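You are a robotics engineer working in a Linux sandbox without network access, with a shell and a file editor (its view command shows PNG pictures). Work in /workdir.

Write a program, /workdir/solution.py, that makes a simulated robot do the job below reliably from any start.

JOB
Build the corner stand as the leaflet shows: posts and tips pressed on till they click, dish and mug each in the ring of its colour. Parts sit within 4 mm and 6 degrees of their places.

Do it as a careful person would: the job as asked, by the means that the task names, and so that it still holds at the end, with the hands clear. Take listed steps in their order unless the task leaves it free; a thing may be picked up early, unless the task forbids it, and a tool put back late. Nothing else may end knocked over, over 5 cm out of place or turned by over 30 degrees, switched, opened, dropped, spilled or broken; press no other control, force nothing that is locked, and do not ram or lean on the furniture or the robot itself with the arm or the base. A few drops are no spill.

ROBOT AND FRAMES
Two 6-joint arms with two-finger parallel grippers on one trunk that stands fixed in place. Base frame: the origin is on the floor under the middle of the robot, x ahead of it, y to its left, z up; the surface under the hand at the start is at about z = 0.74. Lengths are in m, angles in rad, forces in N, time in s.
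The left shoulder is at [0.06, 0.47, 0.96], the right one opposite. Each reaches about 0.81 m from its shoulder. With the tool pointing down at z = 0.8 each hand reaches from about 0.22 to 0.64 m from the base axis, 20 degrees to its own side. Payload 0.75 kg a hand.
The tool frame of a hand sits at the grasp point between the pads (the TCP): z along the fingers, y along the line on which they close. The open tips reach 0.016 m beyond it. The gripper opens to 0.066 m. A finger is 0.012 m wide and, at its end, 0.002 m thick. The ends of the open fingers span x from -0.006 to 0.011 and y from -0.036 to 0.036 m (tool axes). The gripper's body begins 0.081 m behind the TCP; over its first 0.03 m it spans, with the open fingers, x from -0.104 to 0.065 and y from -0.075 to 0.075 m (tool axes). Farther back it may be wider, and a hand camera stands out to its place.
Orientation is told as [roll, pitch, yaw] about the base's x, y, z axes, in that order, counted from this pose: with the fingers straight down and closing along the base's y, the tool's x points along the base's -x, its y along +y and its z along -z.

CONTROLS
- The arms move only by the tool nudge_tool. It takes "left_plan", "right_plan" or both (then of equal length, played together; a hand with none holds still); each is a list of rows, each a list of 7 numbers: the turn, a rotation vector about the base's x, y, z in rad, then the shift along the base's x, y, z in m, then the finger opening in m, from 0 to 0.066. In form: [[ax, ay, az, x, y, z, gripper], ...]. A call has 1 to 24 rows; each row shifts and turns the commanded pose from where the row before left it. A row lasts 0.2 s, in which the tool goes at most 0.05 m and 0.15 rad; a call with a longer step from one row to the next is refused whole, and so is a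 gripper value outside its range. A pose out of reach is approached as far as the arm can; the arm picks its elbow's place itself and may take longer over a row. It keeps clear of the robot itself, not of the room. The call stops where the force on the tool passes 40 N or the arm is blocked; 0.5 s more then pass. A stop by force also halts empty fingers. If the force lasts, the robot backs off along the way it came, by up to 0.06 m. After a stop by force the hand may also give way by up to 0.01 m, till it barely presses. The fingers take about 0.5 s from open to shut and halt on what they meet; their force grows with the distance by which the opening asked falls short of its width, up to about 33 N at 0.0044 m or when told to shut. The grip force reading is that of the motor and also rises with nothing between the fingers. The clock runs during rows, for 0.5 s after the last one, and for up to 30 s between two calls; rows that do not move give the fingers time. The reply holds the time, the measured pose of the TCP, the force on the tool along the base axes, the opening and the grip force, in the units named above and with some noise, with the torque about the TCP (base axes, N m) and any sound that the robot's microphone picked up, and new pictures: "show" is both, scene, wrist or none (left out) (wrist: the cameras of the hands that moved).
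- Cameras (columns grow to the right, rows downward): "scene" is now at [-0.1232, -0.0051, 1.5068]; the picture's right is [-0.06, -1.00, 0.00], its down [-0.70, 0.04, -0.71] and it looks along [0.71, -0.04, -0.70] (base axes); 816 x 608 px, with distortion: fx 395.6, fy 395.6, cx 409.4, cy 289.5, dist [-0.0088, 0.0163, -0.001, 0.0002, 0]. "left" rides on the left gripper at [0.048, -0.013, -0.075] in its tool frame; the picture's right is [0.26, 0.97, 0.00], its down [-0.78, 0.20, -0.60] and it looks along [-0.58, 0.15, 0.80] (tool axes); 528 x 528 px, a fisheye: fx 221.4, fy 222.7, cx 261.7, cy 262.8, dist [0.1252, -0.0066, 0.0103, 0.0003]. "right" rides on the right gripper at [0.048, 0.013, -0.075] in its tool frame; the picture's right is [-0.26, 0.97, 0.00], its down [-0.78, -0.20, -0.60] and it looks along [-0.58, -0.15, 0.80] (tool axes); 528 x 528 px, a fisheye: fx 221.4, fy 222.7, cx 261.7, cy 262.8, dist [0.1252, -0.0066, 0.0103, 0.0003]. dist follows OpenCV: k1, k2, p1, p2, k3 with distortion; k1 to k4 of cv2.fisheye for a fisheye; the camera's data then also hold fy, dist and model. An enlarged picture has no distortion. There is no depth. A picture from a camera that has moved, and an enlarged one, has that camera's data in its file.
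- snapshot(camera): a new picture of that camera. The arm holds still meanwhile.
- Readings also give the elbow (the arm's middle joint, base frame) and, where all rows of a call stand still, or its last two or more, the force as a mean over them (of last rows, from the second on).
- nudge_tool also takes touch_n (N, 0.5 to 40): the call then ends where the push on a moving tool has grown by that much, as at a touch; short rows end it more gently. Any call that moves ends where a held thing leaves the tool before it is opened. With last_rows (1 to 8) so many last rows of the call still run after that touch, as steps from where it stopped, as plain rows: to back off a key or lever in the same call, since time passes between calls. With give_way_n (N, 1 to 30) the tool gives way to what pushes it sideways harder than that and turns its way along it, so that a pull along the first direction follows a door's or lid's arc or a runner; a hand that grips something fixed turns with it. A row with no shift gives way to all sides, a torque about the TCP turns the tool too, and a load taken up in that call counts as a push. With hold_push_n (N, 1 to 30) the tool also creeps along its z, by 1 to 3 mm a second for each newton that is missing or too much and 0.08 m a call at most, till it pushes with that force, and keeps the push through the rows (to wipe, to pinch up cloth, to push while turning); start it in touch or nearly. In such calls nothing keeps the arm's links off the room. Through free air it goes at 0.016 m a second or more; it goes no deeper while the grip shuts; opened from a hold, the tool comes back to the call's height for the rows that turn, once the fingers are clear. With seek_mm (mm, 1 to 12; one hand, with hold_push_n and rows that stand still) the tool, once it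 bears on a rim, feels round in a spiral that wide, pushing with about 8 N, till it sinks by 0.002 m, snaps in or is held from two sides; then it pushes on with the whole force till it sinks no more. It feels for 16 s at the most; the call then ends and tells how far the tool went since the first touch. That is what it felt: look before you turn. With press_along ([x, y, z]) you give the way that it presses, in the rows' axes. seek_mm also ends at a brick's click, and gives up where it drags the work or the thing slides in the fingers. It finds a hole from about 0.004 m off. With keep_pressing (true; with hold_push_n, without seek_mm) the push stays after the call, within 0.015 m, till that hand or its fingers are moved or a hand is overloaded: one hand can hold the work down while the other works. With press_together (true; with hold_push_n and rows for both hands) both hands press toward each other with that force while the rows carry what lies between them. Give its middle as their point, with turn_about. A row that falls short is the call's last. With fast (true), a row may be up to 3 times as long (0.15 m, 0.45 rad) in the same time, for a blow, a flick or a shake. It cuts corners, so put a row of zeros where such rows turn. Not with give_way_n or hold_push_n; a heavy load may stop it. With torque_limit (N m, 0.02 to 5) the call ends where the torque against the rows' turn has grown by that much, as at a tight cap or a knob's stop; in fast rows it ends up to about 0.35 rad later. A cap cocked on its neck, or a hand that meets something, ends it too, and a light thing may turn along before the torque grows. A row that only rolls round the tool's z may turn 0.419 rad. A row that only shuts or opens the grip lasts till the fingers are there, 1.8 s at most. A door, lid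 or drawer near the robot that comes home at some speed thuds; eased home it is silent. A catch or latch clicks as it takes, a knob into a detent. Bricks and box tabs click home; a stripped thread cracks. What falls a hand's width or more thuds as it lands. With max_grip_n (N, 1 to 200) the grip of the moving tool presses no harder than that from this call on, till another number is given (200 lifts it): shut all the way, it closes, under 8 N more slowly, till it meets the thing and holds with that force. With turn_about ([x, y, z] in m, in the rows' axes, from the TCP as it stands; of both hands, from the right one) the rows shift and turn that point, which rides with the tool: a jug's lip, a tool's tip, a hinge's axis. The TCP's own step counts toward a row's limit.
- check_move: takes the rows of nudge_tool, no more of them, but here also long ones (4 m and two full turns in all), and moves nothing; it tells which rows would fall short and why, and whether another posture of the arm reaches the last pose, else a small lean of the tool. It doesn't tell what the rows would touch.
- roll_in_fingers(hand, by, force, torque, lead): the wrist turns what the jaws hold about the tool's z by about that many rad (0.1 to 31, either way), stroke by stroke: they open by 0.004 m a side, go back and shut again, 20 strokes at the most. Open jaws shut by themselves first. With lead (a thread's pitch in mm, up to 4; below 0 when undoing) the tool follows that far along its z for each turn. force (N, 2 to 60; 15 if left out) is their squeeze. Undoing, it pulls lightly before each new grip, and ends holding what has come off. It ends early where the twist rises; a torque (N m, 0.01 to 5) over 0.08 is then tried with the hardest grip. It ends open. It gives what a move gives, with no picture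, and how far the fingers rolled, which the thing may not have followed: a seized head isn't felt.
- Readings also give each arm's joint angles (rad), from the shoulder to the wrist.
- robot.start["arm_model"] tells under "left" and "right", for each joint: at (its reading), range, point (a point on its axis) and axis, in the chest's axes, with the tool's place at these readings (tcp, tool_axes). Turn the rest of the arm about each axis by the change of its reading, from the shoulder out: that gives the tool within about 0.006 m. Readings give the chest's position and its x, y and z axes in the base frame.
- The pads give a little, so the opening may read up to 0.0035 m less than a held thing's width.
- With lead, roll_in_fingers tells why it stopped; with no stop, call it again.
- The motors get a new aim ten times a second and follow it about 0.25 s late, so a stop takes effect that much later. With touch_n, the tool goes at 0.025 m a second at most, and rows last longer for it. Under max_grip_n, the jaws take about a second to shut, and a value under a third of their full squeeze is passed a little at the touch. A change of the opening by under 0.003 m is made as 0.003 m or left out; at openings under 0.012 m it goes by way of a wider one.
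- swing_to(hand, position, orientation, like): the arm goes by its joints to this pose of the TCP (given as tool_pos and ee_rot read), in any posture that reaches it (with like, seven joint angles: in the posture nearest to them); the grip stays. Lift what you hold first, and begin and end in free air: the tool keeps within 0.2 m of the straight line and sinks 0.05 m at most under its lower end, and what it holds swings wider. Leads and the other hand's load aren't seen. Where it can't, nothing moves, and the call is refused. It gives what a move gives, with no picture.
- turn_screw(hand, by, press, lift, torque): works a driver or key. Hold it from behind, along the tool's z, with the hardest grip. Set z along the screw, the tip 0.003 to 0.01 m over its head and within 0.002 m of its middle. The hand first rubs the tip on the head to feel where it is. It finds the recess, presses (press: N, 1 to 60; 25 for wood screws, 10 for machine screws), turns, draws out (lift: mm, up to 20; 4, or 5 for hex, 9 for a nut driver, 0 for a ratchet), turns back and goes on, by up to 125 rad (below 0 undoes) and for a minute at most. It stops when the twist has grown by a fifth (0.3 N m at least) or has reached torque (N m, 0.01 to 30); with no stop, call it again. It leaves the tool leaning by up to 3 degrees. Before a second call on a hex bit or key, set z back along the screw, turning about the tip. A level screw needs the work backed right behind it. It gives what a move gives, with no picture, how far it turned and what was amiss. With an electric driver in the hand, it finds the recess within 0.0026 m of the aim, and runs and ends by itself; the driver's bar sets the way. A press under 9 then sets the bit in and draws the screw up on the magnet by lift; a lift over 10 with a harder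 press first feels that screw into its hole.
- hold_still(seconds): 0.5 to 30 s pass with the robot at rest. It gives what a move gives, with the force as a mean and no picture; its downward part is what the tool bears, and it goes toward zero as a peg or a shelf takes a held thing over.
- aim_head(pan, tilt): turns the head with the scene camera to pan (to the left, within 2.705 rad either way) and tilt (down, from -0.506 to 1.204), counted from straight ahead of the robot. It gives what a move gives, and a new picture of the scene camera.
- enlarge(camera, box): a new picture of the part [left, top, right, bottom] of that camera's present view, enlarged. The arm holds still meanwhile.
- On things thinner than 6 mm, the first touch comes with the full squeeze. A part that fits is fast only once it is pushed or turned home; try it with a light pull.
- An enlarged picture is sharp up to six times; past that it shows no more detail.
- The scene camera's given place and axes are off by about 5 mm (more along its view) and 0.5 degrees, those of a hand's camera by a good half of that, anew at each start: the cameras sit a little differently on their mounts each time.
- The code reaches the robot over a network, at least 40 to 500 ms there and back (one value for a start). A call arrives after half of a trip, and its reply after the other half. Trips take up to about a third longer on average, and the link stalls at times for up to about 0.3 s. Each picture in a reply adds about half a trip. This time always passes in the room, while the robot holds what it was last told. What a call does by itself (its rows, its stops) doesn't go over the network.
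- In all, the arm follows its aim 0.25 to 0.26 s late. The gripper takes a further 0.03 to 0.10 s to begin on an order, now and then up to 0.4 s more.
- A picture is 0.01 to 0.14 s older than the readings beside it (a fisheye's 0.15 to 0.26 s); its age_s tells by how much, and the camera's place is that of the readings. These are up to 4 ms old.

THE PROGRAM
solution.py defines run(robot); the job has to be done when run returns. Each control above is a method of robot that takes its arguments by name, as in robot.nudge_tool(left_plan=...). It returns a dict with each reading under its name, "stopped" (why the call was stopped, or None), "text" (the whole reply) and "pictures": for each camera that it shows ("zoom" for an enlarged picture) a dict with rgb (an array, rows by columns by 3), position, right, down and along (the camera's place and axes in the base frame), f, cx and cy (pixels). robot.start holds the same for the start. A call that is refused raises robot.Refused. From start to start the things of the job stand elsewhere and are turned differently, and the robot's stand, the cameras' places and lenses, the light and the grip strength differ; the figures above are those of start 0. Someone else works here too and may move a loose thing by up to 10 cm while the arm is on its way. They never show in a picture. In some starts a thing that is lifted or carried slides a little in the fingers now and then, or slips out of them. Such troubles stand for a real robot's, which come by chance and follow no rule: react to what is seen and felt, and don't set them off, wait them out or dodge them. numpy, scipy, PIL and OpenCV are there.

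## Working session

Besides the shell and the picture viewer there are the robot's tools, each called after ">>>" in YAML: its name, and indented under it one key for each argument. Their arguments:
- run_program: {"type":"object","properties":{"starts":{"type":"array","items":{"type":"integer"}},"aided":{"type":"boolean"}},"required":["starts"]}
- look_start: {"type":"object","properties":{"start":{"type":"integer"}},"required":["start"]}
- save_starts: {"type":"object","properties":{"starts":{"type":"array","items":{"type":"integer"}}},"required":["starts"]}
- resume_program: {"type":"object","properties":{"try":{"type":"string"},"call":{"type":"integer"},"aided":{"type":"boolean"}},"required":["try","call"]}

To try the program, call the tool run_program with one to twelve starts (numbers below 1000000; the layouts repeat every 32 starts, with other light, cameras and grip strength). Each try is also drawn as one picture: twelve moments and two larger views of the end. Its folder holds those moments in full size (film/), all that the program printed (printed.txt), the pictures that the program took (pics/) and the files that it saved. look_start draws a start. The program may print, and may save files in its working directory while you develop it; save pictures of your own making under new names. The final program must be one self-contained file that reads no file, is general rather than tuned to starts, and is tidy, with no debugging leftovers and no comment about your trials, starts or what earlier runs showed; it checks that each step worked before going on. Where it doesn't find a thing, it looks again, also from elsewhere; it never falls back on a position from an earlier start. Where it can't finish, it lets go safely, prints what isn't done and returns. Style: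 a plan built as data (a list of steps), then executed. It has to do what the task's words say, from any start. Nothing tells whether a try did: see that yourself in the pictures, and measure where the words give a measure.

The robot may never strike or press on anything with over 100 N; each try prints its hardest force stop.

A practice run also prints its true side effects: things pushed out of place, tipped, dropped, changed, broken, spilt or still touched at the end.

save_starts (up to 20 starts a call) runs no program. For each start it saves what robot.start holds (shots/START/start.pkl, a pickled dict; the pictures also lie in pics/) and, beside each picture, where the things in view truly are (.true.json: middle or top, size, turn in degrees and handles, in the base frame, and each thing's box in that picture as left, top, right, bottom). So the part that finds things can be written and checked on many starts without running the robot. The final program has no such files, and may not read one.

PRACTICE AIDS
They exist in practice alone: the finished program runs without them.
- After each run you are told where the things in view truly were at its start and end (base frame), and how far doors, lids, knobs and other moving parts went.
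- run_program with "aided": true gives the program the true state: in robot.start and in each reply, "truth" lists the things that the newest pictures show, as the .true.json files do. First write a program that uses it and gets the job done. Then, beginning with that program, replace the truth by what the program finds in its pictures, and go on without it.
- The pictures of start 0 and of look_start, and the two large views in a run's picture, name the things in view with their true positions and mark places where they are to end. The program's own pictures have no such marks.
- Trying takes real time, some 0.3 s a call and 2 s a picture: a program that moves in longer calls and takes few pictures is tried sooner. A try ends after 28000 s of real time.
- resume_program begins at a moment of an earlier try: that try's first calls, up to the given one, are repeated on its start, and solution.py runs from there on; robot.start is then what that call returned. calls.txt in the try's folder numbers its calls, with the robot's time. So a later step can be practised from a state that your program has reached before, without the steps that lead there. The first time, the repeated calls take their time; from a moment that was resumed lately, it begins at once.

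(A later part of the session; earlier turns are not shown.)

```bash
cd /workdir; cat src/f_scene.py
```

```text
# ----------------------------------------------------------------------------
# What is where
# ----------------------------------------------------------------------------

REACH_LOW, REACH_HIGH = np.array([0.17, -0.7]), np.array([0.87, 0.85])
CAMERA_DOUBT, ON_PEG_DOUBT = spread(0.005, 0.01), spread(0.0006, 0.06, height=0.002)
LOOK_ALIKES = [("tray",), ("leaflet",), FLAT, ("post",), ("mug",), ("dish",), ("tip",)]
SEEN, PLAIN, EXACT = 0.35, 0.55, 0.75  # the likeness of a thing that is there, is plain to see, and is well placed
NOTABLE_CHANGE = (0.008, 0.02, 0.02)  # in each of the features


def attitudes_of(kind):
    """Lists of the ways in which a thing may rest, the usual ones first."""
    if kind == "tray":
        return [upright(kind, 60)[:30]]
    if kind == "leaflet":
        return [about(Z, np.linspace(-0.4, 0.4, 11))]
    if kind not in ROUND:
        return [upright(kind, 40)]
    if kind == "tip":
        return [[pose(), *lying(kind, 12)], [spun(Thing(kind, pose()), (0, np.pi, 0))]]
    return [[pose()]] + ([lying(kind, 64)[:32 if kind == "post" else 64]] if kind in LYING_RADIUS else [])


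def sliding(thing, shift):
    """The covariance of a thing that may have slid on what it rests on; a tipped one may also rise and tip."""
    rise = shift / 3 if thing.is_tipped else 1e-5
    yaw = 1e-5 if thing.kind in ROUND and not thing.lies else shift / thing.size
    return spread(shift, rise / thing.size, rise, yaw)


def spun(thing, rotation):
    """A thing's pose after a turn about its middle."""
    return pose(thing.centre, turn(rotation)) @ pose(-thing.centre) @ thing.pose


def overlapping(low, high, count):
    """Some spans that overlap and together reach from low to high."""
    marks = np.linspace(low, high, 2 * count + 2)
    return zip(marks[0::2], marks[3::2])


def clearances(thing, others):
    """Spots under a thing, and how far its underside is above the others there."""
    spots = thing.centre[:2] + thing.size * DISC
    gaps = heights([thing], spots, -1) - heights(others, spots)
    return spots[np.isfinite(gaps)], gaps[np.isfinite(gaps)]


def overlaps(thing, others):
    """Whether a thing would stand where one of the others is."""
    return np.mean(clearances(thing, others)[1] < -0.003) > 0.08


def bedded(thing, others):
    """The pose in which a thing comes to rest on some others if it only sinks or rises, and tips."""
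    spots, gaps = clearances(thing, others)
    pivot, slopes = spots.mean(0), 0.3 * DISC
    gaps = np.where(gaps < -0.025, np.inf, gaps)  # what stands so high is beside it
    falls = (gaps + slopes @ (spots - pivot).T).min(1).clip(max=0.025)
    best = np.argmax(falls - 0.004 * norm(slopes, axis=1))
    pivot = np.r_[pivot, thing.centre[Z]]
    return pose(pivot - falls[best] * UP, turn(np.cross(np.r_[slopes[best], 0], UP))) @ pose(-pivot) @ thing.pose


class Scene:
    """The things on the table, as the cameras have seen them."""

    def __init__(self, robot, arms):
        self.robot, self.arms = robot, arms
        self.table = Thing("table", pose((0.4, 0.08, TABLE_TOP)))
        self.things = [self.table]
        self.head = Rig(camera_pose(robot.start["pictures"]["scene"]))
        self.floors = [("table", "tray")]  # the kinds of things on which a round part may rest
        self.doubted = []  # places at which a hand's camera did not show what was expected
        self.witness = None  # an arm whose camera is pointed at the other's work
        self.surveyed = []  # the views of the latest survey
        self.earlier = None  # the views of a survey that accounted for all parts, and the things as they then stood

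    @property
    def bodies(self):
        """The things and the arms."""
        return self.things + [body for arm in self.arms for body in (arm.hand, arm.limbs)]

    def of_kind(self, *kinds):
        return [thing for thing in self.things if thing.kind in kinds]

    def loose(self, *kinds):
        return [thing for thing in self.of_kind(*kinds) if not thing.holder]

    def missing(self, kind):
        return STOCK[kind] - len(self.of_kind(kind))

    def work_area(self):
        """The near right and the far left corner of the part of the table that the arms can reach."""
        corners = self.table.corners[:, :2]
        return np.maximum(corners.min(0) + 0.01, REACH_LOW), np.minimum(corners.max(0) - 0.01, REACH_HIGH)

    def in_work_area(self, points):
        low, high = self.work_area()
        return ((points[:, :2] > low) & (points[:, :2] < high)).all(1)

    def aim_head(self):
        x, y, z = np.r_[np.mean(self.work_area(), axis=0), TABLE_TOP] - self.head.pose[:3, 3]
        reply = self.robot.aim_head(pan=float(np.arctan2(y, x)), tilt=float(np.arctan2(-z, np.hypot(x, y))))
        self.head.pose = camera_pose(reply["pictures"]["scene"])

    def view(self, arm=None, points=None):
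        """A new picture by an arm's camera or else the head's, enlarged round some points if they are given."""
        camera, *carrier = (arm.name, arm.hand, arm.camera.pose) if arm else ("scene", self.head)
        if points is None:
            reply = self.robot.snapshot(camera=camera)
        else:
            whole = View(self.robot.start["pictures"][camera], *carrier)
            pixels = whole.project(points)
            size = whole.size * np.clip((np.ptp(pixels, axis=0) / whole.size).max() * 1.1, 1 / 6, 0.9)
            corner = np.clip((pixels.min(0) + pixels.max(0) - size) / 2, 0, whole.size - size)
            reply = self.robot.enlarge(camera=camera, box=[int(side) for side in (*corner, *(corner + size))])
        for listener in self.arms:
            listener.listen(reply)
        return View(reply["pictures"][camera if points is None else "zoom"], *carrier)

    def calibrate_camera(self, arm):
        """Finds how the camera sits on the hand, from where it shows the open fingertips."""
        pictures = [self.robot.start["pictures"][arm.name], self.robot.snapshot(camera=arm.name)["pictures"][arm.name]]
        views = [View(picture, arm.camera) for picture in pictures]
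        fingers = Thing("fingers", pose(), fingertips(OPEN, "finger"))
        things = [fingers, Thing("backdrop", pose(), [box((-5, 5), (-5, 5), (0.3, 0.4), "paper")])]
        start = arm.camera.pose

        def attempt(shift):
            hunt(views, things, [fingers], arm.camera, spread(shift, 0.001))
            fit(views, things, [fingers], {arm.camera: spread(0.003, 0.002)}, (4, 3, 3), {arm.camera: start})
            return likeness(views, things, [fingers])[0]

        keep_best([arm.camera], attempt, (0.002, 0.004, 0.006, 0.008))
        LOG("camera", arm.name, twist_between(start, arm.camera.pose), likeness(views, things, [fingers]))

    def landmarks(self):
        return [thing for thing in self.of_kind(*STOCK) if thing.kind != "leaflet" and not thing.in_hand]

    def refine(self, views, head_doubt):
        """Lays all known things on the head's pictures; the parts' sizes tell how the head truly stands."""
        parts = [thing for thing in self.landmarks() if thing.kind != "tray"]
        fit(views, self.bodies, parts,
            {self.head: head_doubt, **{part: sliding(part, 0.01) for part in parts if not part.holder}})
        for tray in self.of_kind("tray"):
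            self.slide_to_fit(views, tray)

    def survey(self, zoom=1):
        """Checks from the head that every thing is where it was, and forgets those that are not; gives the views."""
        tiles = itertools.product(*map(overlapping, *self.work_area(), (zoom, 4 * zoom)))
        views = [self.view(), *[self.view(points=level(list(itertools.product(*tile)), TABLE_TOP)) for tile in tiles]]
        if self.landmarks():
            self.follow_flat_parts(views)
            self.refine(views, CAMERA_DOUBT / 25)
        for thing in filter(self.is_free, self.landmarks()):
            quality, share = self.sighting(views, thing)
            LOG("recheck", thing, quality, share)
            if quality < (1.3 * SEEN if thing.kind == "tray" else SEEN / 2) and share > 0.4:
                self.things.remove(thing)
        self.surveyed = views
        return views

    def remember(self):
        """Keeps the first survey that accounts for all parts: a part that gets lost later is where it has changed."""
        if not self.earlier and not any(map(self.missing, PARTS)):
            self.earlier = self.surveyed, [Thing(thing.kind, thing.pose) for thing in self.of_kind(*PARTS, "leaflet")]
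        for view in self.surveyed:
            view.gradients.clear()

    def may_hold_part(self, points):
        """Whether a lost part may be at these points: not where the head sees the same bare background as earlier."""
        possible = self.in_work_area(points)
        if self.earlier:
            (views, things), points = self.earlier, points[possible]
            rays = points - views[0].eye
            covered = cast(things, views[0].eye, unit(rays))[0] < norm(rays, axis=1) + 0.03
            change = (appearance(self.surveyed, points) - appearance(views, points)) / NOTABLE_CHANGE
            possible[possible] = covered | ~(norm(change, axis=1) < 1)
        return possible

    def follow_flat_parts(self, views):
        """Finds the base, with all that is on it, and the loose shelves again if they do not fit the views well."""
        for flat, shifts in itertools.product(self.loose(*FLAT), [(0.01,), (0.02, 0.007), (0.05, 0.015)]):
            parts = [thing for thing in self.things if thing.moves_with(flat)]
            before, best = flat.pose, likeness(views, self.bodies, parts)[0]
            if best < EXACT:
                for shift in shifts:
                    hunt(views[:1] if shift > 0.02 else views, self.bodies, parts, flat, sliding(flat, shift))
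                fit(views, self.bodies, parts, {flat: sliding(flat, 0.004)}, (5, 3))
                LOG("follow", flat.kind, shifts, best, likeness(views, self.bodies, parts)[0], twist_between(before, flat.pose))
                others = [other for other in self.loose(*FLAT) if other is not flat]
                if likeness(views, self.bodies, parts)[0] < best + 0.05 or overlaps(flat, others):
                    move_body(flat, twist_between(flat.pose, before), self.things)

    def sighting(self, views, thing):
        """The likeness of a thing to these views, and the share of its outline that nothing hides."""
        bodies = self.bodies + [thing] * (thing not in self.things)
        quality, count = likeness(views, bodies, [thing])
        quality *= colouring(max(views, key=lambda view: view.detail(thing.centre)), bodies, thing)
        return quality, count / (likeness(views, [self.table, thing], [thing])[1] + 1)

    def search(self, views):
        """Looks in these views for the things whose places are not known."""
        from_head = views[0].rig is self.head
        for kinds in LOOK_ALIKES if from_head else LOOK_ALIKES[2:]:
            floors = self.floors if kinds[0] in ROUND else [("table",)] if "tray" in kinds else self.floors[:1]
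            for attitudes in attitudes_of(kinds[0]):
                if not any(map(self.missing, kinds)):
                    break

                def guess(scanned):
                    return [thing for floor in floors
                            for thing in self.guesses(kinds, attitudes, self.of_kind(*floor), scanned)]

                shown, guesses = views, guess(views[1:] if from_head and kinds[0] in ROUND else views[:1])
                if from_head and "tip" in kinds and self.arms:
                    shown = self.close_ups(guesses)
                    guesses = guess(shown)
                self.find(kinds, shown, guesses)
                if "tray" in kinds:
                    self.settle_trays()
                elif from_head and "base" in kinds:
                    self.refine(views, CAMERA_DOUBT)

    def settle_trays(self):
        """Places the table by the trays, and forgets the parts that were taken to rest lower than a tray's floor."""
        trays = self.of_kind("tray")
        if not self.missing("tray"):
            self.table.pose = pose(np.mean([tray.place for tray in trays], axis=0))
        for part in self.loose(*PARTS):
            if self.is_free(part) and overlaps(part, trays):
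                self.things.remove(part)

    def is_free(self, thing):
        """Whether a thing is not clicked fast and carries nothing."""
        return not thing.fast and not any(other.holder is thing for other in self.things)

    def close_ups(self, things):
        views = []
        for thing in things:
            if not any(view.shows(view.project(thing.centre), 60) for view in views):
                views.append(self.view(points=thing.centre[None]))
        return views

    def guesses(self, kinds, attitudes, floors, views):
        """Things at the poses at which a quick scan of the views finds their outline best."""
        kind, count = kinds[0], 2 * sum(map(self.missing, kinds)) + 4
        within = self.may_hold_part if kind in PARTS else self.in_work_area
        scanned = [guess for view in views for guess in scan(view, self.bodies, floors, kind, attitudes, within)]
        chosen, places = [], 0
        for score, frame in sorted(scanned, key=lambda guess: -guess[0]):
            thing = Thing(kind, frame)
            near = [other for other in chosen if norm(other.centre - thing.centre) < 0.35 * thing.size + 0.005]
            if places == count or score < SEEN / 2:
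                break
            if (len(near) < 4 and all(norm(twist_between(other.pose, frame)[3:]) > 0.7 for other in near)
                    and (kind not in ROUND or self.in_work_area(thing.corners).all())):
                chosen.append(thing)
                places += not near
        return chosen

    def find(self, kinds, views, guesses):
        """Adds the best matches among some guesses for the missing things of kinds that have the same outline."""
        candidates = [Thing(kind, guess.pose) for guess in guesses for kind in kinds if self.missing(kind)]
        for thing in list(candidates):
            self.slide_to_fit(views, thing)
            if FLAT in self.floors and thing.kind in PARTS[1:] and thing.size > 0.03:
                fallen = Thing(thing.kind, bedded(thing, self.of_kind("tray", *FLAT)))
                if fallen.is_tipped and (fallen.lies or fallen.kind != "post"):
                    self.slide_to_fit(views, fallen)
                    candidates.append(fallen)

        def merit(thing):
            others = self.of_kind("tray") if thing.kind == "tray" else self.of_kind(*PARTS, "leaflet")
            axis = apply(thing.pose, np.outer(np.linspace(0.2, 1.8, 9), thing.middle))
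            if (not self.missing(thing.kind) or overlaps(thing, others)
                    or thing.kind in ROUND and self.may_hold_part(axis).mean() < 0.6):
                return 0
            quality, share = self.sighting(views, thing)
            return quality * min(1, 2 * share) * 0.6 ** self.doubts(thing)

        while candidates:
            merits = {thing: merit(thing) for thing in candidates}
            best = max(merits, key=merits.get)
            LOG("found", best.kind, merits[best], best, False, sorted(merits.values())[::-1])
            if merits[best] < (0.7 * SEEN if best.kind == "tray" else SEEN):
                return
            self.things.append(best)
            self.choose_foot(views, best)
            candidates = [thing for thing in candidates if thing is not best and merits[thing] > SEEN / 2]

    def find_at(self, kind, frame):
        """Adds a part, and gives it, if the head shows it in a pose or a little over it."""
        part, doubt = Thing(kind, raised(frame, 0.003)), spread(0.0015, 0.04, height=0.004)
        views = [self.view(points=part.corners)]
        hunt(views, self.bodies + [part], [part], part, doubt)
        fit(views, self.bodies + [part], [part], {part: doubt}, (5, 3))
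        quality, share = self.sighting(views, part)
        LOG("at", kind, round(quality, 2), round(share, 2), mm(twist_between(frame, part.pose)))
        if quality * min(1, 2 * share) < PLAIN:
            return None
        self.things.append(part)
        return part

    def choose_foot(self, views, thing):
        """Finds which way round a lying post is; its outline does not tell."""
        if thing.kind == "post" and thing.lies and is_end_for_end(views, self.bodies, thing):
            thing.pose = thing.pose @ END_FOR_END

    def slide_to_fit(self, views, thing, arm=None):
        """Slides a resting thing, or one that an arm holds, to where it fits the views best; gives its likeness."""
        bodies = self.bodies + [thing] * (thing not in self.things)
        doubt = arm.looseness if arm else functools.partial(sliding, thing)
        hunt(views, bodies, [thing], thing, doubt(0.002 + 0.06 * thing.size), 0.25)
        fit(views, bodies, [thing], {thing: doubt(0.004)}, (5, 3))
        return likeness(views, bodies, [thing])[0]

    def choose_way_round(self, views, part, other_ways, arm=None):
        """Takes a part to be another way round than thought, if that fits the views clearly better."""
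        fits = []
        for frame in [part.pose, *other_ways]:
            part.pose = frame
            fits.append((self.slide_to_fit(views, part, arm), part.pose))
        LOG("ways", np.round([fitted[0] for fitted in fits], 2))
        best = max(fits, key=lambda fitted: fitted[0])
        part.pose = (best if best[0] > max(fits[0][0] + 0.1, PLAIN) else fits[0])[1]

    def doubts(self, thing):
        return sum(norm(thing.centre - place) < 0.008 for place in self.doubted)

    def doubt(self, thing):
        """Notes that a thing may not be where it was seen; a small one on the table is then looked for anew."""
        self.doubted.append(thing.centre)
        if thing.kind in ROUND and not thing.holder and thing.corners[:, Z].min() < TABLE_TOP + 0.01:
            self.things.remove(thing)

    def look(self, arm, part=None, support=None, reach=0.35):
        """Finds from an arm's camera where its hand truly is, and where the things within some reach of it are.

        The part is the one that the hand is about to take, holds or has let go. Unless it stands on the table,
        the head's camera and the witness look at it from other sides.
        """
        arm.rest()
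        if self.witness not in (None, arm):
            self.witness.read(arm.reply)  # an arm at rest keeps sinking
        views = [self.view(arm)]
        landmarks = [thing for thing in self.landmarks() if norm(thing.centre - views[0].eye) < reach + thing.size]
        starts = {body: body.pose for body in (self.head, *self.bodies)}
        priors = {arm.hand: arm.doubt(), **{thing: sliding(thing, 0.0015) for thing in landmarks if not thing.holder}}
        hunt(views, self.bodies, landmarks, arm.hand, 2 * arm.doubt())
        if part and (support or part.in_hand or part.lies):
            corners = np.vstack([thing.corners for thing in (part, support) if thing])
            for other in [None] + [self.witness] * bool(self.witness):
                views.append(self.view(other, corners))
                priors[views[-1].rig] = other.doubt() if other else CAMERA_DOUBT / 10
            if support and support.holder:
                priors[support] = sliding(support, 0.0005)
            fit(views, self.bodies, [thing for thing in landmarks if thing is not part], priors, (6,), starts)
        if part:
            priors[part] = self.hunt_held(views, arm) if part.in_hand else self.hunt_resting(views, part, support)
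        subjects = landmarks + [part] * (part not in (None, *landmarks))
        doubts = fit(views, self.bodies, subjects, priors,
                     starts={body: frame for body, frame in starts.items() if body is not part})
        LOG("look", self, arm, part, views, subjects, starts,
            (likeness(views[:1], self.bodies, landmarks)[0], likeness(views, self.bodies, [part])[0] if part else 1))
        unseen = self.unseen(views, landmarks, part, support)
        # What is only seen in passing keeps the place that the head found for it.
        updated = [] if unseen else [arm.hand, part, support and support.root]
        for body, frame in starts.items():
            if body is self.head or not any(body.moves_with(other) for other in updated):
                body.pose = frame
        if unseen:
            raise Trouble(f"the {arm.name} camera does not show the {unseen} where expected")
        arm.learn(doubts[arm.hand] + spread(0.0004, 0.002))
        if part and part.pose[:3, Z] @ starts[part][:3, Z] < 0.9:
            raise Trouble(f"the {part.kind} is another way round")
        return views

    def hunt_held(self, views, arm):
        """Finds a held part again if it has slid in the fingers, and gives the covariance of its pose."""
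        part, slide = arm.held, 0.001
        for reach in (0.003, 0.01):
            expected, before = part.pose, likeness(views, self.bodies, [part])[0]
            if reach > 0.003 and before > SEEN:
                break
            hunt(views, self.bodies, [part], part, arm.looseness(reach))
            if likeness(views, self.bodies, [part])[0] > before + 0.15:
                slide = 0.003
            else:
                part.pose = expected
        if part.kind == "tip" and likeness(views, self.bodies, [part])[0] < 0.6:
            self.choose_way_round(views, part, [spun(part, k * np.pi / 2 * arm.pose[:3, Y]) for k in (1, 2, 3)], arm)
        return arm.looseness(slide)

    def hunt_resting(self, views, part, support):
        """Finds a resting part, and which way round a lying one is; gives the covariance of its pose."""
        doubt = ON_PEG_DOUBT if part.holder else spread(0.002, 0.03) if support else sliding(part, 0.004)
        hunt(views, self.bodies, [part], part, doubt)
        if part.kind == "tip" and not support:
            floor = part.centre - (LYING_RADIUS["tip"] if part.lies else part.middle[Z]) * UP
            self.choose_way_round(views, part, pose(floor) @ np.concatenate(attitudes_of("tip")))
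        elif part.kind == "mug" and part.lies:
            self.choose_way_round(views, part, [spun(part, np.pi * UP)])
        self.choose_foot(views, part)
        return doubt

    def unseen(self, views, landmarks, part, support):
        """Names what the views ought to show and do not; away from the table the other parts do not matter."""
        quality, count = likeness(views[:1], self.bodies, [thing for thing in landmarks
                                                           if not support or thing.root is support.root])
        if quality < SEEN and (count > 40 or not support):
            return "things near it"
        others = [thing for thing in landmarks if not (support or thing.holder or self.doubts(thing))]
        for thing in filter(None, [part, support, *others]):
            quality, count = likeness(views, self.bodies, [thing])
            if thing is part:
                gone = quality < (SEEN / 2 if support or part.in_hand else SEEN)
            else:
                gone = count > 40 and quality < (SEEN if thing is support else SEEN / 4)
            if gone:
                self.doubt(thing)
                return thing.kind
        return None
```

```bash
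cd /workdir; cat src/h_job.py
```

```text
# ----------------------------------------------------------------------------
# Handling the parts
# ----------------------------------------------------------------------------

GRIPPED_FORCES = np.arange(3, 19, 2.5)
FUMBLES = 0.0015 * np.array([(0, 0, 0), (0, 0, 0), (1, 0, 0), (-0.5, 0.87, 0), (-0.5, -0.87, 0)])


class Seat(NamedTuple):
    support: Thing
    offset: np.ndarray  # the part's pose in the support's frame
    depth: float
    tight: float

    @property
    def pose(self):
        return self.support.pose @ self.offset

    def misfit(self, part):
        """How far a part's feet are beside and above their places, at most, and how far it leans."""
        offsets = apply(part.pose, feet_of(part)) - apply(self.pose, feet_of(part))
        return norm(offsets[:, :2], axis=1).max(), offsets[:, Z].max(), np.arccos(min(part.pose[2, 2], 1))

    def has_entered(self, part):
        beside, above, _ = self.misfit(part)
        LOG("down", part, self.pose)
        return beside < 0.004 and above < min((self.depth + self.tight) / 2 + 0.0015, self.depth - 0.0017)

    def holds(self, part):
        beside, above, lean = self.misfit(part)
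        LOG("down", part, self.pose)
        return beside < 0.004 and above < self.depth / 2 and lean < 0.06


def feet_of(part):
    """The points by which a part meets its seat."""
    return np.zeros((1, 3)) if part.kind in ROUND else level(PEGS, 0.0)


def held_foot(arm):
    """The middle of the held part's feet, in the tool's frame."""
    return apply(inv(arm.pose) @ arm.held.pose, feet_of(arm.held).mean(0))


def resting(frame, height):
    """The nearest upright pose at a height."""
    return pose((*frame[:2, 3], height), swing(frame[:3, Z], UP) @ frame[:3, :3])


class Hands:
    """What the two arms do with a part; each move is aimed and checked with the cameras."""

    def __init__(self, scene):
        self.scene, self.arms = scene, scene.arms

    def other(self, arm):
        return self.arms[arm is self.arms[0]]

    def terrain(self, arm):
        other = self.other(arm)
        return Terrain([thing for thing in self.scene.things if thing is not arm.held]
                       + [other.hand, other.limbs] * (arm is self.scene.witness))

    def travel(self, arm, goal):
        for leg in self.terrain(arm).path(arm, goal, arm.gap if arm.held else arm.opening):
            arm.follow(leg)

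    def park(self, arm):
        """Takes an arm out of the way of the other one and of the head's camera."""
        place = np.array([0.3, 0.55 * arm.side, 1.04])
        if norm(arm.pose[:3, 3] - place) > 0.05:
            self.travel(arm, pose(place) @ leaning(arm.heading(place), 0.3))

    def take_turn(self, arm):
        self.park(self.other(arm))

    def viewpoint(self, arm):
        """The pose from which an arm best sees the foot of what the other arm holds, across that one's view."""
        other, foot = self.other(arm), self.other(arm).held.place
        choices = itertools.product(np.linspace(-0.6, 0.6, 5), (0.65, 0.8, 0.95), (0.2, 0.26))
        turns, leans, distances = np.array(list(choices)).T
        goals = pose(foot) @ leaning(arm.heading(foot) + turns, leans) @ pose(np.outer(-distances, UP))
        joints = arm.joints_for(goals)
        usable = within_limits(joints, 0.15) & (self.terrain(arm).room(arm, joints, OPEN, 0.03) > 0.05)
        if not usable.any():
            raise Trouble(f"the {arm.name} arm has no place to look from")
        merits, round_foot = [], foot + np.vstack([0.007 * CUBE, 0.012 * CUBE]) + 0.005 * UP
        for eye in apply(goals[usable], arm.camera.pose[:3, 3])[:, 0]:
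            _, materials, _ = cast(self.scene.bodies, eye, unit(round_foot - eye))
            across = norm(np.cross(unit(foot - eye), unit(foot - apply(other.pose, other.camera.pose[:3, 3]))))
            merits.append(across * np.mean(~np.isin(materials, (MATERIAL["robot"], MATERIAL["room"]))))
        return goals[usable][np.argmax(merits - 0.1 * joints[usable, 3] ** 2 - 0.5 * distances[usable])]

    def call_witness(self, arm, support):
        """Points an arm's camera at the other one's work, if it can: one camera alone tells depth poorly."""
        self.scene.witness = arm
        try:
            arm.opening = OPEN
            self.travel(arm, self.viewpoint(arm))
            self.scene.look(arm, support=support, reach=0.55)
        except Trouble:
            LOG("NO WITNESS", sys.exc_info()[1])
            self.dismiss_witness()

    def dismiss_witness(self):
        try:
            if self.scene.witness:
                self.park(self.scene.witness)
        finally:
            self.scene.witness = None

    def view_from(self, arm, spot):
        """Holds an arm's camera over a spot on the table, and looks."""
        self.take_turn(arm)
        point = np.r_[spot, TABLE_TOP]
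        goals = raised(pose(point) @ leaning(arm.heading(point), 0.15), np.arange(0.19, 0.36, 0.04))
        room = self.terrain(arm).room(arm, arm.joints_for(goals, JOINT_LOW[2]), arm.opening, 0.03)
        self.travel(arm, goals[np.argmax(room > 0.03)] if room.max() > 0.03 else goals[-1])
        return self.scene.look(arm)

    def pick(self, route):
        arm, part = route.arm, route.part
        grasp = inv(part.pose) @ route.tool

        def over(height):
            return raised(part.pose @ grasp, height)

        close = part.middle[Z] + 0.014
        self.take_turn(arm)
        arm.opening = opening_for(route.width)
        self.travel(arm, over(close + 0.05))
        for height in (close, close / 2):
            self.scene.look(arm, part)
            arm.move(over(height), stride=0.015)
        arm.settle(over(close / 2), np.zeros(3), across=0.0015, tries=2)
        arm.move(over(0), stride=0.01)
        arm.settle(over(0), np.zeros(3), across=0.001, tries=3)
        LOG("grasp", arm, part, grasp)
        arm.grip(0.0)
        bend = 0.005 * (route.width == WALL)  # a bent wall keeps the pads farther apart
        if not -0.004 < arm.gap - route.width < 0.003 + bend or arm.gap < 0.001:
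            raise Trouble(f"the fingers did not close on the {part.kind}")
        part.pose = pose(-(inv(arm.pose) @ over(0))[Y, 3] * arm.pose[:3, Y]) @ part.pose
        part.holder, arm.held = arm.hand, part
        if part.kind == "post" and not part.lies and 0.003 < part.place[Z] - TABLE_TOP < 0.01:
            self.scene.things.append(Thing("tray pin", pose(part.place)))
        arm.move(raised(arm.pose, 0.025), stride=0.007)

    def let_go(self, arm, support=None):
        """Takes off the pressure, opens the fingers and lifts them clear."""
        part, arm.held = arm.held, None
        part.holder = support
        arm.press(arm.pose, np.zeros(3), [0])
        arm.grip(opening_for(arm.gap))
        arm.move(raised(arm.pose, max(part.corners[:, Z].max() - arm.pose[2, 3], 0) + 0.035), stride=0.01)

    def put_down(self, arm, frame, fall):
        part = arm.held
        self.travel(arm, arm.bringing(frame, fall + 0.04))
        self.scene.look(arm, part)
        arm.move(arm.bringing(frame, fall + 0.012))
        self.scene.look(arm, part)
        arm.settle(arm.bringing(frame, fall + 0.008), apply(inv(arm.pose), part.centre), across=0.003, angle=0.015)
        arm.move(arm.bringing(frame, fall - 0.002), stride=0.005, free=False)
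        part.pose = pose((part.place - frame[:3, 3]) * (1, 1, 0)) @ frame
        self.let_go(arm)

    def enter(self, arm, seat):
        """Lowers the held part over its peg or into its ring, as far as it goes freely."""
        part, arm.clicked = arm.held, False
        self.scene.look(arm, part, seat.support)
        for fumble in pose(FUMBLES):
            for height in (0.014, 0.007):
                arm.move(arm.bringing(seat.pose, seat.depth + height), stride=0.01)
                self.scene.look(arm, part, seat.support)
            goal, foot = fumble @ arm.bringing(seat.pose, seat.tight), held_foot(arm)
            arm.settle(raised(goal, seat.depth - seat.tight + 0.004), foot,
                       angle=0.025 if part.kind in ROUND else 0.009, tries=5)
            LOG("hover", arm, part, seat.pose)
            arm.move(pose(apply(goal, foot) - apply(arm.pose, foot)) @ arm.pose, stride=0.005, free=False)
            arm.press(arm.pose, foot, [1.5])
            if part.kind == "tip":
                self.start_tip(arm, seat)
            elif not arm.clicked:
                self.scene.look(arm, part, seat.support)
            if arm.clicked or seat.has_entered(part):
                return
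        raise Trouble(f"the {part.kind} does not go down onto its seat")

    def press_in_grip(self, arm, seat, forces):
        """Sets the held part straight on its peg, and presses on it unless it has clicked."""
        goal, foot = arm.bringing(seat.pose, 0), held_foot(arm)
        if not arm.clicked:
            arm.press(pose(apply(arm.pose, foot) - apply(goal, foot)) @ goal, foot, forces)

    def start_tip(self, arm, seat):
        """Presses a held tip just so far that it stays on: a harder push would cock it in the fingers."""
        for forces in GRIPPED_FORCES[:3], *zip(GRIPPED_FORCES[3:], GRIPPED_FORCES[3:]):
            self.press_in_grip(arm, seat, forces)
            with contextlib.suppress(Trouble):  # if too little of the tip shows, it is taken to be where the hand is
                self.scene.look(arm, self.scene.witness and arm.held, seat.support)
            beside, above, _ = seat.misfit(arm.held)
            if arm.clicked or above < seat.tight + 0.0003 or beside > 0.004:
                return

    def set_in(self, arm, seat):
        """Puts the held part on a seat that takes no push; it then belongs to the seat's support."""
        part = arm.held
        self.enter(arm, seat)
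        self.let_go(arm)
        part.pose = resting(part.pose, seat.pose[2, 3])
        self.scene.look(arm, part, seat.support)
        if not seat.holds(part):
            raise Trouble(f"the {part.kind} does not sit in its place")
        part.pose, part.holder, part.home = resting(part.pose, seat.pose[2, 3]), seat.support, True

    def press_on(self, arm, seat):
        """Puts the held part on its peg, and presses it down as far as can be done in the grip."""
        part, entered = arm.held, False
        try:
            self.enter(arm, seat)
            entered = True
            if part.kind == "post":
                self.press_in_grip(arm, seat, GRIPPED_FORCES)
        finally:
            if entered or arm.clicked or seat.has_entered(part):  # it is never lifted: it would take a shelf up with it
                part.pose = raised(seat.pose, 0 if arm.clicked else seat.tight)
                try:
                    self.let_go(arm, seat.support)
                finally:
                    part.fast, part.home = arm.clicked, arm.clicked and part.kind == "post"  # a tip may click cocked

    def fit_on(self, arm, seat):
        self.travel(arm, arm.bringing(seat.pose, seat.depth + 0.035))
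        if seat.tight:
            self.call_witness(self.other(arm), seat.support)
            self.press_on(arm, seat)
            self.dismiss_witness()
        else:
            self.set_in(arm, seat)

    def press_home(self, part, seat):
        """Presses on a part with the flat side of a finger till it has clicked and stands straight."""
        route = Planner(self.scene, part, seat.pose, leniency=0.5).push()
        if np.isinf(route.cost):
            raise Trouble(f"no arm can press on the {part.kind}")
        arm, push = route.arm, inv(seat.pose) @ route.tool
        pad = apply(inv(push), 2 * part.middle)
        LOG("push", route)
        self.take_turn(arm)
        arm.opening, arm.clicked = 0.0, part.fast
        self.travel(arm, raised(route.tool, 0.03))
        self.scene.look(arm, part, seat.support)
        for again in (False, True, True):
            touch = raised(seat.pose @ push, max(seat.misfit(part)[1], 0))
            arm.move(raised(touch, 0.009), stride=0.01)
            arm.settle(raised(touch, 0.007), pad, across=0.0015, tries=2)
            try:
                arm.move(touch, stride=0.005, free=False)
                arm.press(touch, pad, [6])
                arm.press(seat.pose @ push, pad, np.arange(8, 37, 4.0), least=32)
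                arm.press(arm.pose, pad, [0])
                arm.move(raised(arm.pose, 0.025), stride=0.01)
            finally:
                part.fast = arm.clicked
            part.pose = seat.pose if part.fast else part.pose
            self.scene.look(arm, part, seat.support)
            if part.fast and (again or seat.holds(part)):
                break
        if not part.fast:
            raise Trouble(f"the {part.kind} did not click")
        part.pose, part.home = seat.pose, True

    def get_clear(self):
        """Frees and parks both arms; a part that has slipped out of the fingers is forgotten."""
        self.dismiss_witness()
        for arm in self.arms:
            arm.rest()
            if arm.held and arm.gap < 0.001:
                self.scene.things.remove(arm.held)
                arm.held = None
            if not arm.held and arm.opening < 0.01:
                arm.grip(min(arm.gap + 0.015, OPEN))
            self.park(arm)


# ----------------------------------------------------------------------------
# The job
# ----------------------------------------------------------------------------

class Step(NamedTuple):
    part: str       # what is put on
    support: str    # the part that carries it
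    place: tuple    # in the support's frame
    depth: float    # how far it goes down over a peg or into a ring
    tight: float    # how much of that takes a firm push, which ends in a click

    def __str__(self):
        return f"{self.part} on the {self.support}"


def leaflet_plan():
    """The leaflet's steps in order."""
    return [*[Step("post", "base", (*peg, SLAB_TOP), depth=0.012, tight=0.001) for peg in PEGS],
            Step("soap shelf", "base", (0, 0, SLAB_TOP + POST_RISE), depth=0.009, tight=0),
            Step("dish", "soap shelf", (*RING, SHELF_FLOOR), depth=0.006, tight=0),
            *[Step("post", "soap shelf", (*peg, STUD_FOOT), depth=0.012, tight=0.001) for peg in PEGS],
            Step("mug shelf", "soap shelf", (0, 0, STUD_FOOT + POST_RISE), depth=0.009, tight=0),
            *[Step("tip", "mug shelf", (*peg, STUD_FOOT), depth=0.009, tight=0.005) for peg in PEGS],
            Step("mug", "mug shelf", (*RING, SHELF_FLOOR), depth=0.006, tight=0)]


NEAR_VIEWPOINTS, FAR_VIEWPOINTS = np.array([(0.4, 0.27), (0.38, 0.06)]), np.array([(0.58, 0.08), (0.62, 0.32)])
MOVES_PER_STEP = 14
KEEP_OUT = [turned("room", [(0.09, 0), (0.09, 0.01), (0, 0.01)])]


class Builder:
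    """Carries out a plan: again and again it takes up the first step that is not done."""

    def __init__(self, robot, plan):
        self.scene = Scene(robot, [Arm(robot, name) for name in ("left", "right")])
        self.hands, self.arms, self.plan = Hands(self.scene), self.scene.arms, plan
        self.troubles = (Trouble, robot.Refused, np.linalg.LinAlgError)
        self.prepared, self.ghosts, self.set_aside, self.misses = False, (), [], 0

    def look_around(self, viewpoints):
        """Looks from the hands' cameras, which also shows how the arms truly stand."""
        for arm, spot in itertools.product(self.arms, viewpoints):
            self.scene.search(self.hands.view_from(arm, spot * (1, arm.side)))

    def prepare(self):
        for arm in self.arms:
            self.hands.park(arm)
        self.scene.aim_head()
        for arm in self.arms:
            self.scene.calibrate_camera(arm)
        self.scene.search(self.scene.survey())
        self.scene.search(self.scene.survey(zoom=2 if any(map(self.scene.missing, STOCK)) else 1))
        self.look_around(NEAR_VIEWPOINTS)
        self.scene.remember()
        self.scene.floors.append(FLAT)
        self.prepared = True

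    def take_stock(self, zoom=1):
        """Looks over the table and the stand, with the arms out of the way."""
        self.hands.get_clear()
        views = self.scene.survey(zoom)
        for step in self.to_do()[:1]:
            if self.prepared and self.scene.missing(step.part) and not self.part_at(step):
                self.check_seat(step)
        self.scene.search(views)
        self.scene.remember()

    def check_seat(self, step):
        """Looks whether a lost part has fallen onto a step's seat; if it is to be pressed on, it is left there."""
        seat = Seat(self.support_of(step), pose(step.place), step.depth, step.tight)
        part = self.scene.find_at(step.part, seat.pose)
        if part and step.tight and seat.has_entered(part):
            part.holder = seat.support

    def part_at(self, step):
        """The part that has been put on a step's seat, if any."""
        return next((part for part in self.scene.of_kind(step.part) if part.holder and part.holder.kind == step.support
                     and norm(apply(part.holder.pose, step.place) - part.place) < 0.01), None)

    def to_do(self):
        return [step for step in self.plan if not ((part := self.part_at(step)) and part.home)]

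    def next_step_for(self, kind):
        return next((step for step in self.to_do() if step.part == kind), None)

    def support_of(self, step):
        """The part that carries a step's seat, or a ghost of it in its place if it is not there yet."""
        if earlier := self.next_step_for(step.support):
            return Thing(step.support, self.support_of(earlier).pose @ pose(earlier.place))
        if self.scene.missing(step.support):
            raise Trouble(f"the {step.support} is not to be seen")
        return self.scene.of_kind(step.support)[0]

    def planner(self, part, ghosts=(), leniency=0.0):
        step = self.next_step_for(part.kind)
        return Planner(self.scene, part, self.support_of(step).pose @ pose(step.place), ghosts, leniency)

    def early_route(self):
        """A route away for a part that the growing stand would hem in."""
        for leniency, part in itertools.product((0.5, 0.9), self.scene.loose(*ROUND)):
            support = self.support_of(self.next_step_for(part.kind))
            if (support not in self.scene.things and self.set_aside.count(part) < 2
                    and norm((part.centre - support.centre)[:2]) < 2 * support.size):
                planner = self.planner(part, [support], leniency)
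                if planner.hemmed_in() and np.isfinite((route := planner.relayed()).cost):
                    return route
        return None

    def own_route(self, step):
        """The best route of a part to a step's seat; parts that stand round the dish go first."""
        seat = apply(self.support_of(step).pose, step.place)
        parts = self.scene.loose(step.part)
        parts = [part for part in parts if norm(part.place - seat) < 0.02] or parts
        for leniency in (0.0, 0.8):
            planners = [self.planner(part, leniency=leniency) for part in parts]
            routes = [planner.straight() for planner in planners]
            if cheapest(routes).cost > RELAY_COST + 3:
                routes += [planner.relayed() for planner in planners]
            best = min(routes, key=lambda route: route.cost + sum(25 * norm(route.part.place - dish.place)
                                                                  for dish in self.scene.loose("dish")))
            if np.isfinite(best.cost):
                return best
        return None

    def clearing_route(self, step):
        """A route away for the nearest part that may be in the way of a step's own."""
        pairs = [(norm(other.centre - part.centre), part, other) for part in self.scene.loose(step.part)
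                 for other in self.scene.loose(*ROUND) if other is not part]
        for distance, part, other in sorted(pairs, key=lambda pair: pair[0]):
            if distance < 0.06 + part.size + other.size:
                route = self.planner(other, [Thing("keep out", pose(part.centre), KEEP_OUT)], leniency=0.5).relayed()
                if np.isfinite(route.cost):
                    return route
        return None

    def fetch(self, step):
        """Picks up the part that is to move next."""
        for look_again in (lambda: self.take_stock(zoom=2), lambda: self.look_around(NEAR_VIEWPOINTS),
                           lambda: self.look_around(FAR_VIEWPOINTS)):
            if not self.scene.loose(step.part) or self.scene.missing("base"):
                look_again()
        if not self.scene.loose(step.part):
            self.scene.earlier = None  # from now on it is looked for everywhere
            raise Trouble(f"no loose {step.part} is to be seen")
        route = self.early_route() or self.own_route(step) or self.clearing_route(step)
        if not route:
            for part in self.scene.loose(step.part):
                self.scene.doubt(part)
            raise Trouble(f"no arm can take a {step.part} to its seat")
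        LOG("route", step, route)
        self.hands.pick(route)
        self.ghosts, self.misses = route.ghosts, 0
        self.set_aside += [route.part] * bool(route.ghosts)

    def deliver(self, arm, step):
        """Takes the held part to its seat, or to a stop: on its way there, out of the way, or to be gripped anew."""
        to_seat = step is not None and arm.held.kind == step.part and not self.ghosts and self.misses < 3
        self.misses += 1
        frame, fall = self.planner(arm.held, self.ghosts, leniency=0.5 * (self.misses > 4)).place(arm, to_seat)
        LOG("deliver", arm, frame, fall is None)
        if fall is None:
            support = self.support_of(step)
            self.hands.fit_on(arm, Seat(support, inv(support.pose) @ frame, step.depth, step.tight))
        else:
            self.hands.put_down(arm, frame, fall)

    def holding_arm(self):
        return next((arm for arm in self.arms if arm.held), None)

    def carry_out(self, step):
        """Makes one move toward a step; after the last step it looks at the whole once more."""
        if not self.prepared:
            self.prepare()
        if not self.part_at(step):
            if not self.holding_arm():
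                self.fetch(step)
            self.deliver(self.holding_arm(), step)
        if (part := self.part_at(step)) and not part.home:
            self.hands.press_home(part, Seat(part.holder, pose(step.place), step.depth, step.tight))
        if not self.to_do():
            self.take_stock()

    def attempt(self, action, *arguments):
        """Does an action, and tells whether it went without trouble."""
        try:
            action(*arguments)
        except self.troubles as trouble:
            print(f"Trouble: {trouble}")
            return False
        return True

    def build(self):
        moves = collections.Counter()
        while (to_do := self.to_do()) and moves[to_do[0]] < MOVES_PER_STEP:
            LOG("state", self)
            moves[to_do[0]] += 1
            if self.attempt(self.carry_out, to_do[0]):
                for arm in self.arms:
                    arm.bad_postures.clear()
            else:
                for arm in self.arms:
                    arm.bad_postures.append(arm.joints)
                self.attempt(self.take_stock)
        for _ in range(3):
            if self.holding_arm():
                self.attempt(self.deliver, self.holding_arm(), None)
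            self.attempt(self.hands.get_clear)
        print("Not done: " + ", ".join(map(str, to_do)) if to_do else "The stand is built.")


def run(robot):
    Builder(robot, leaflet_plan()).build()
```

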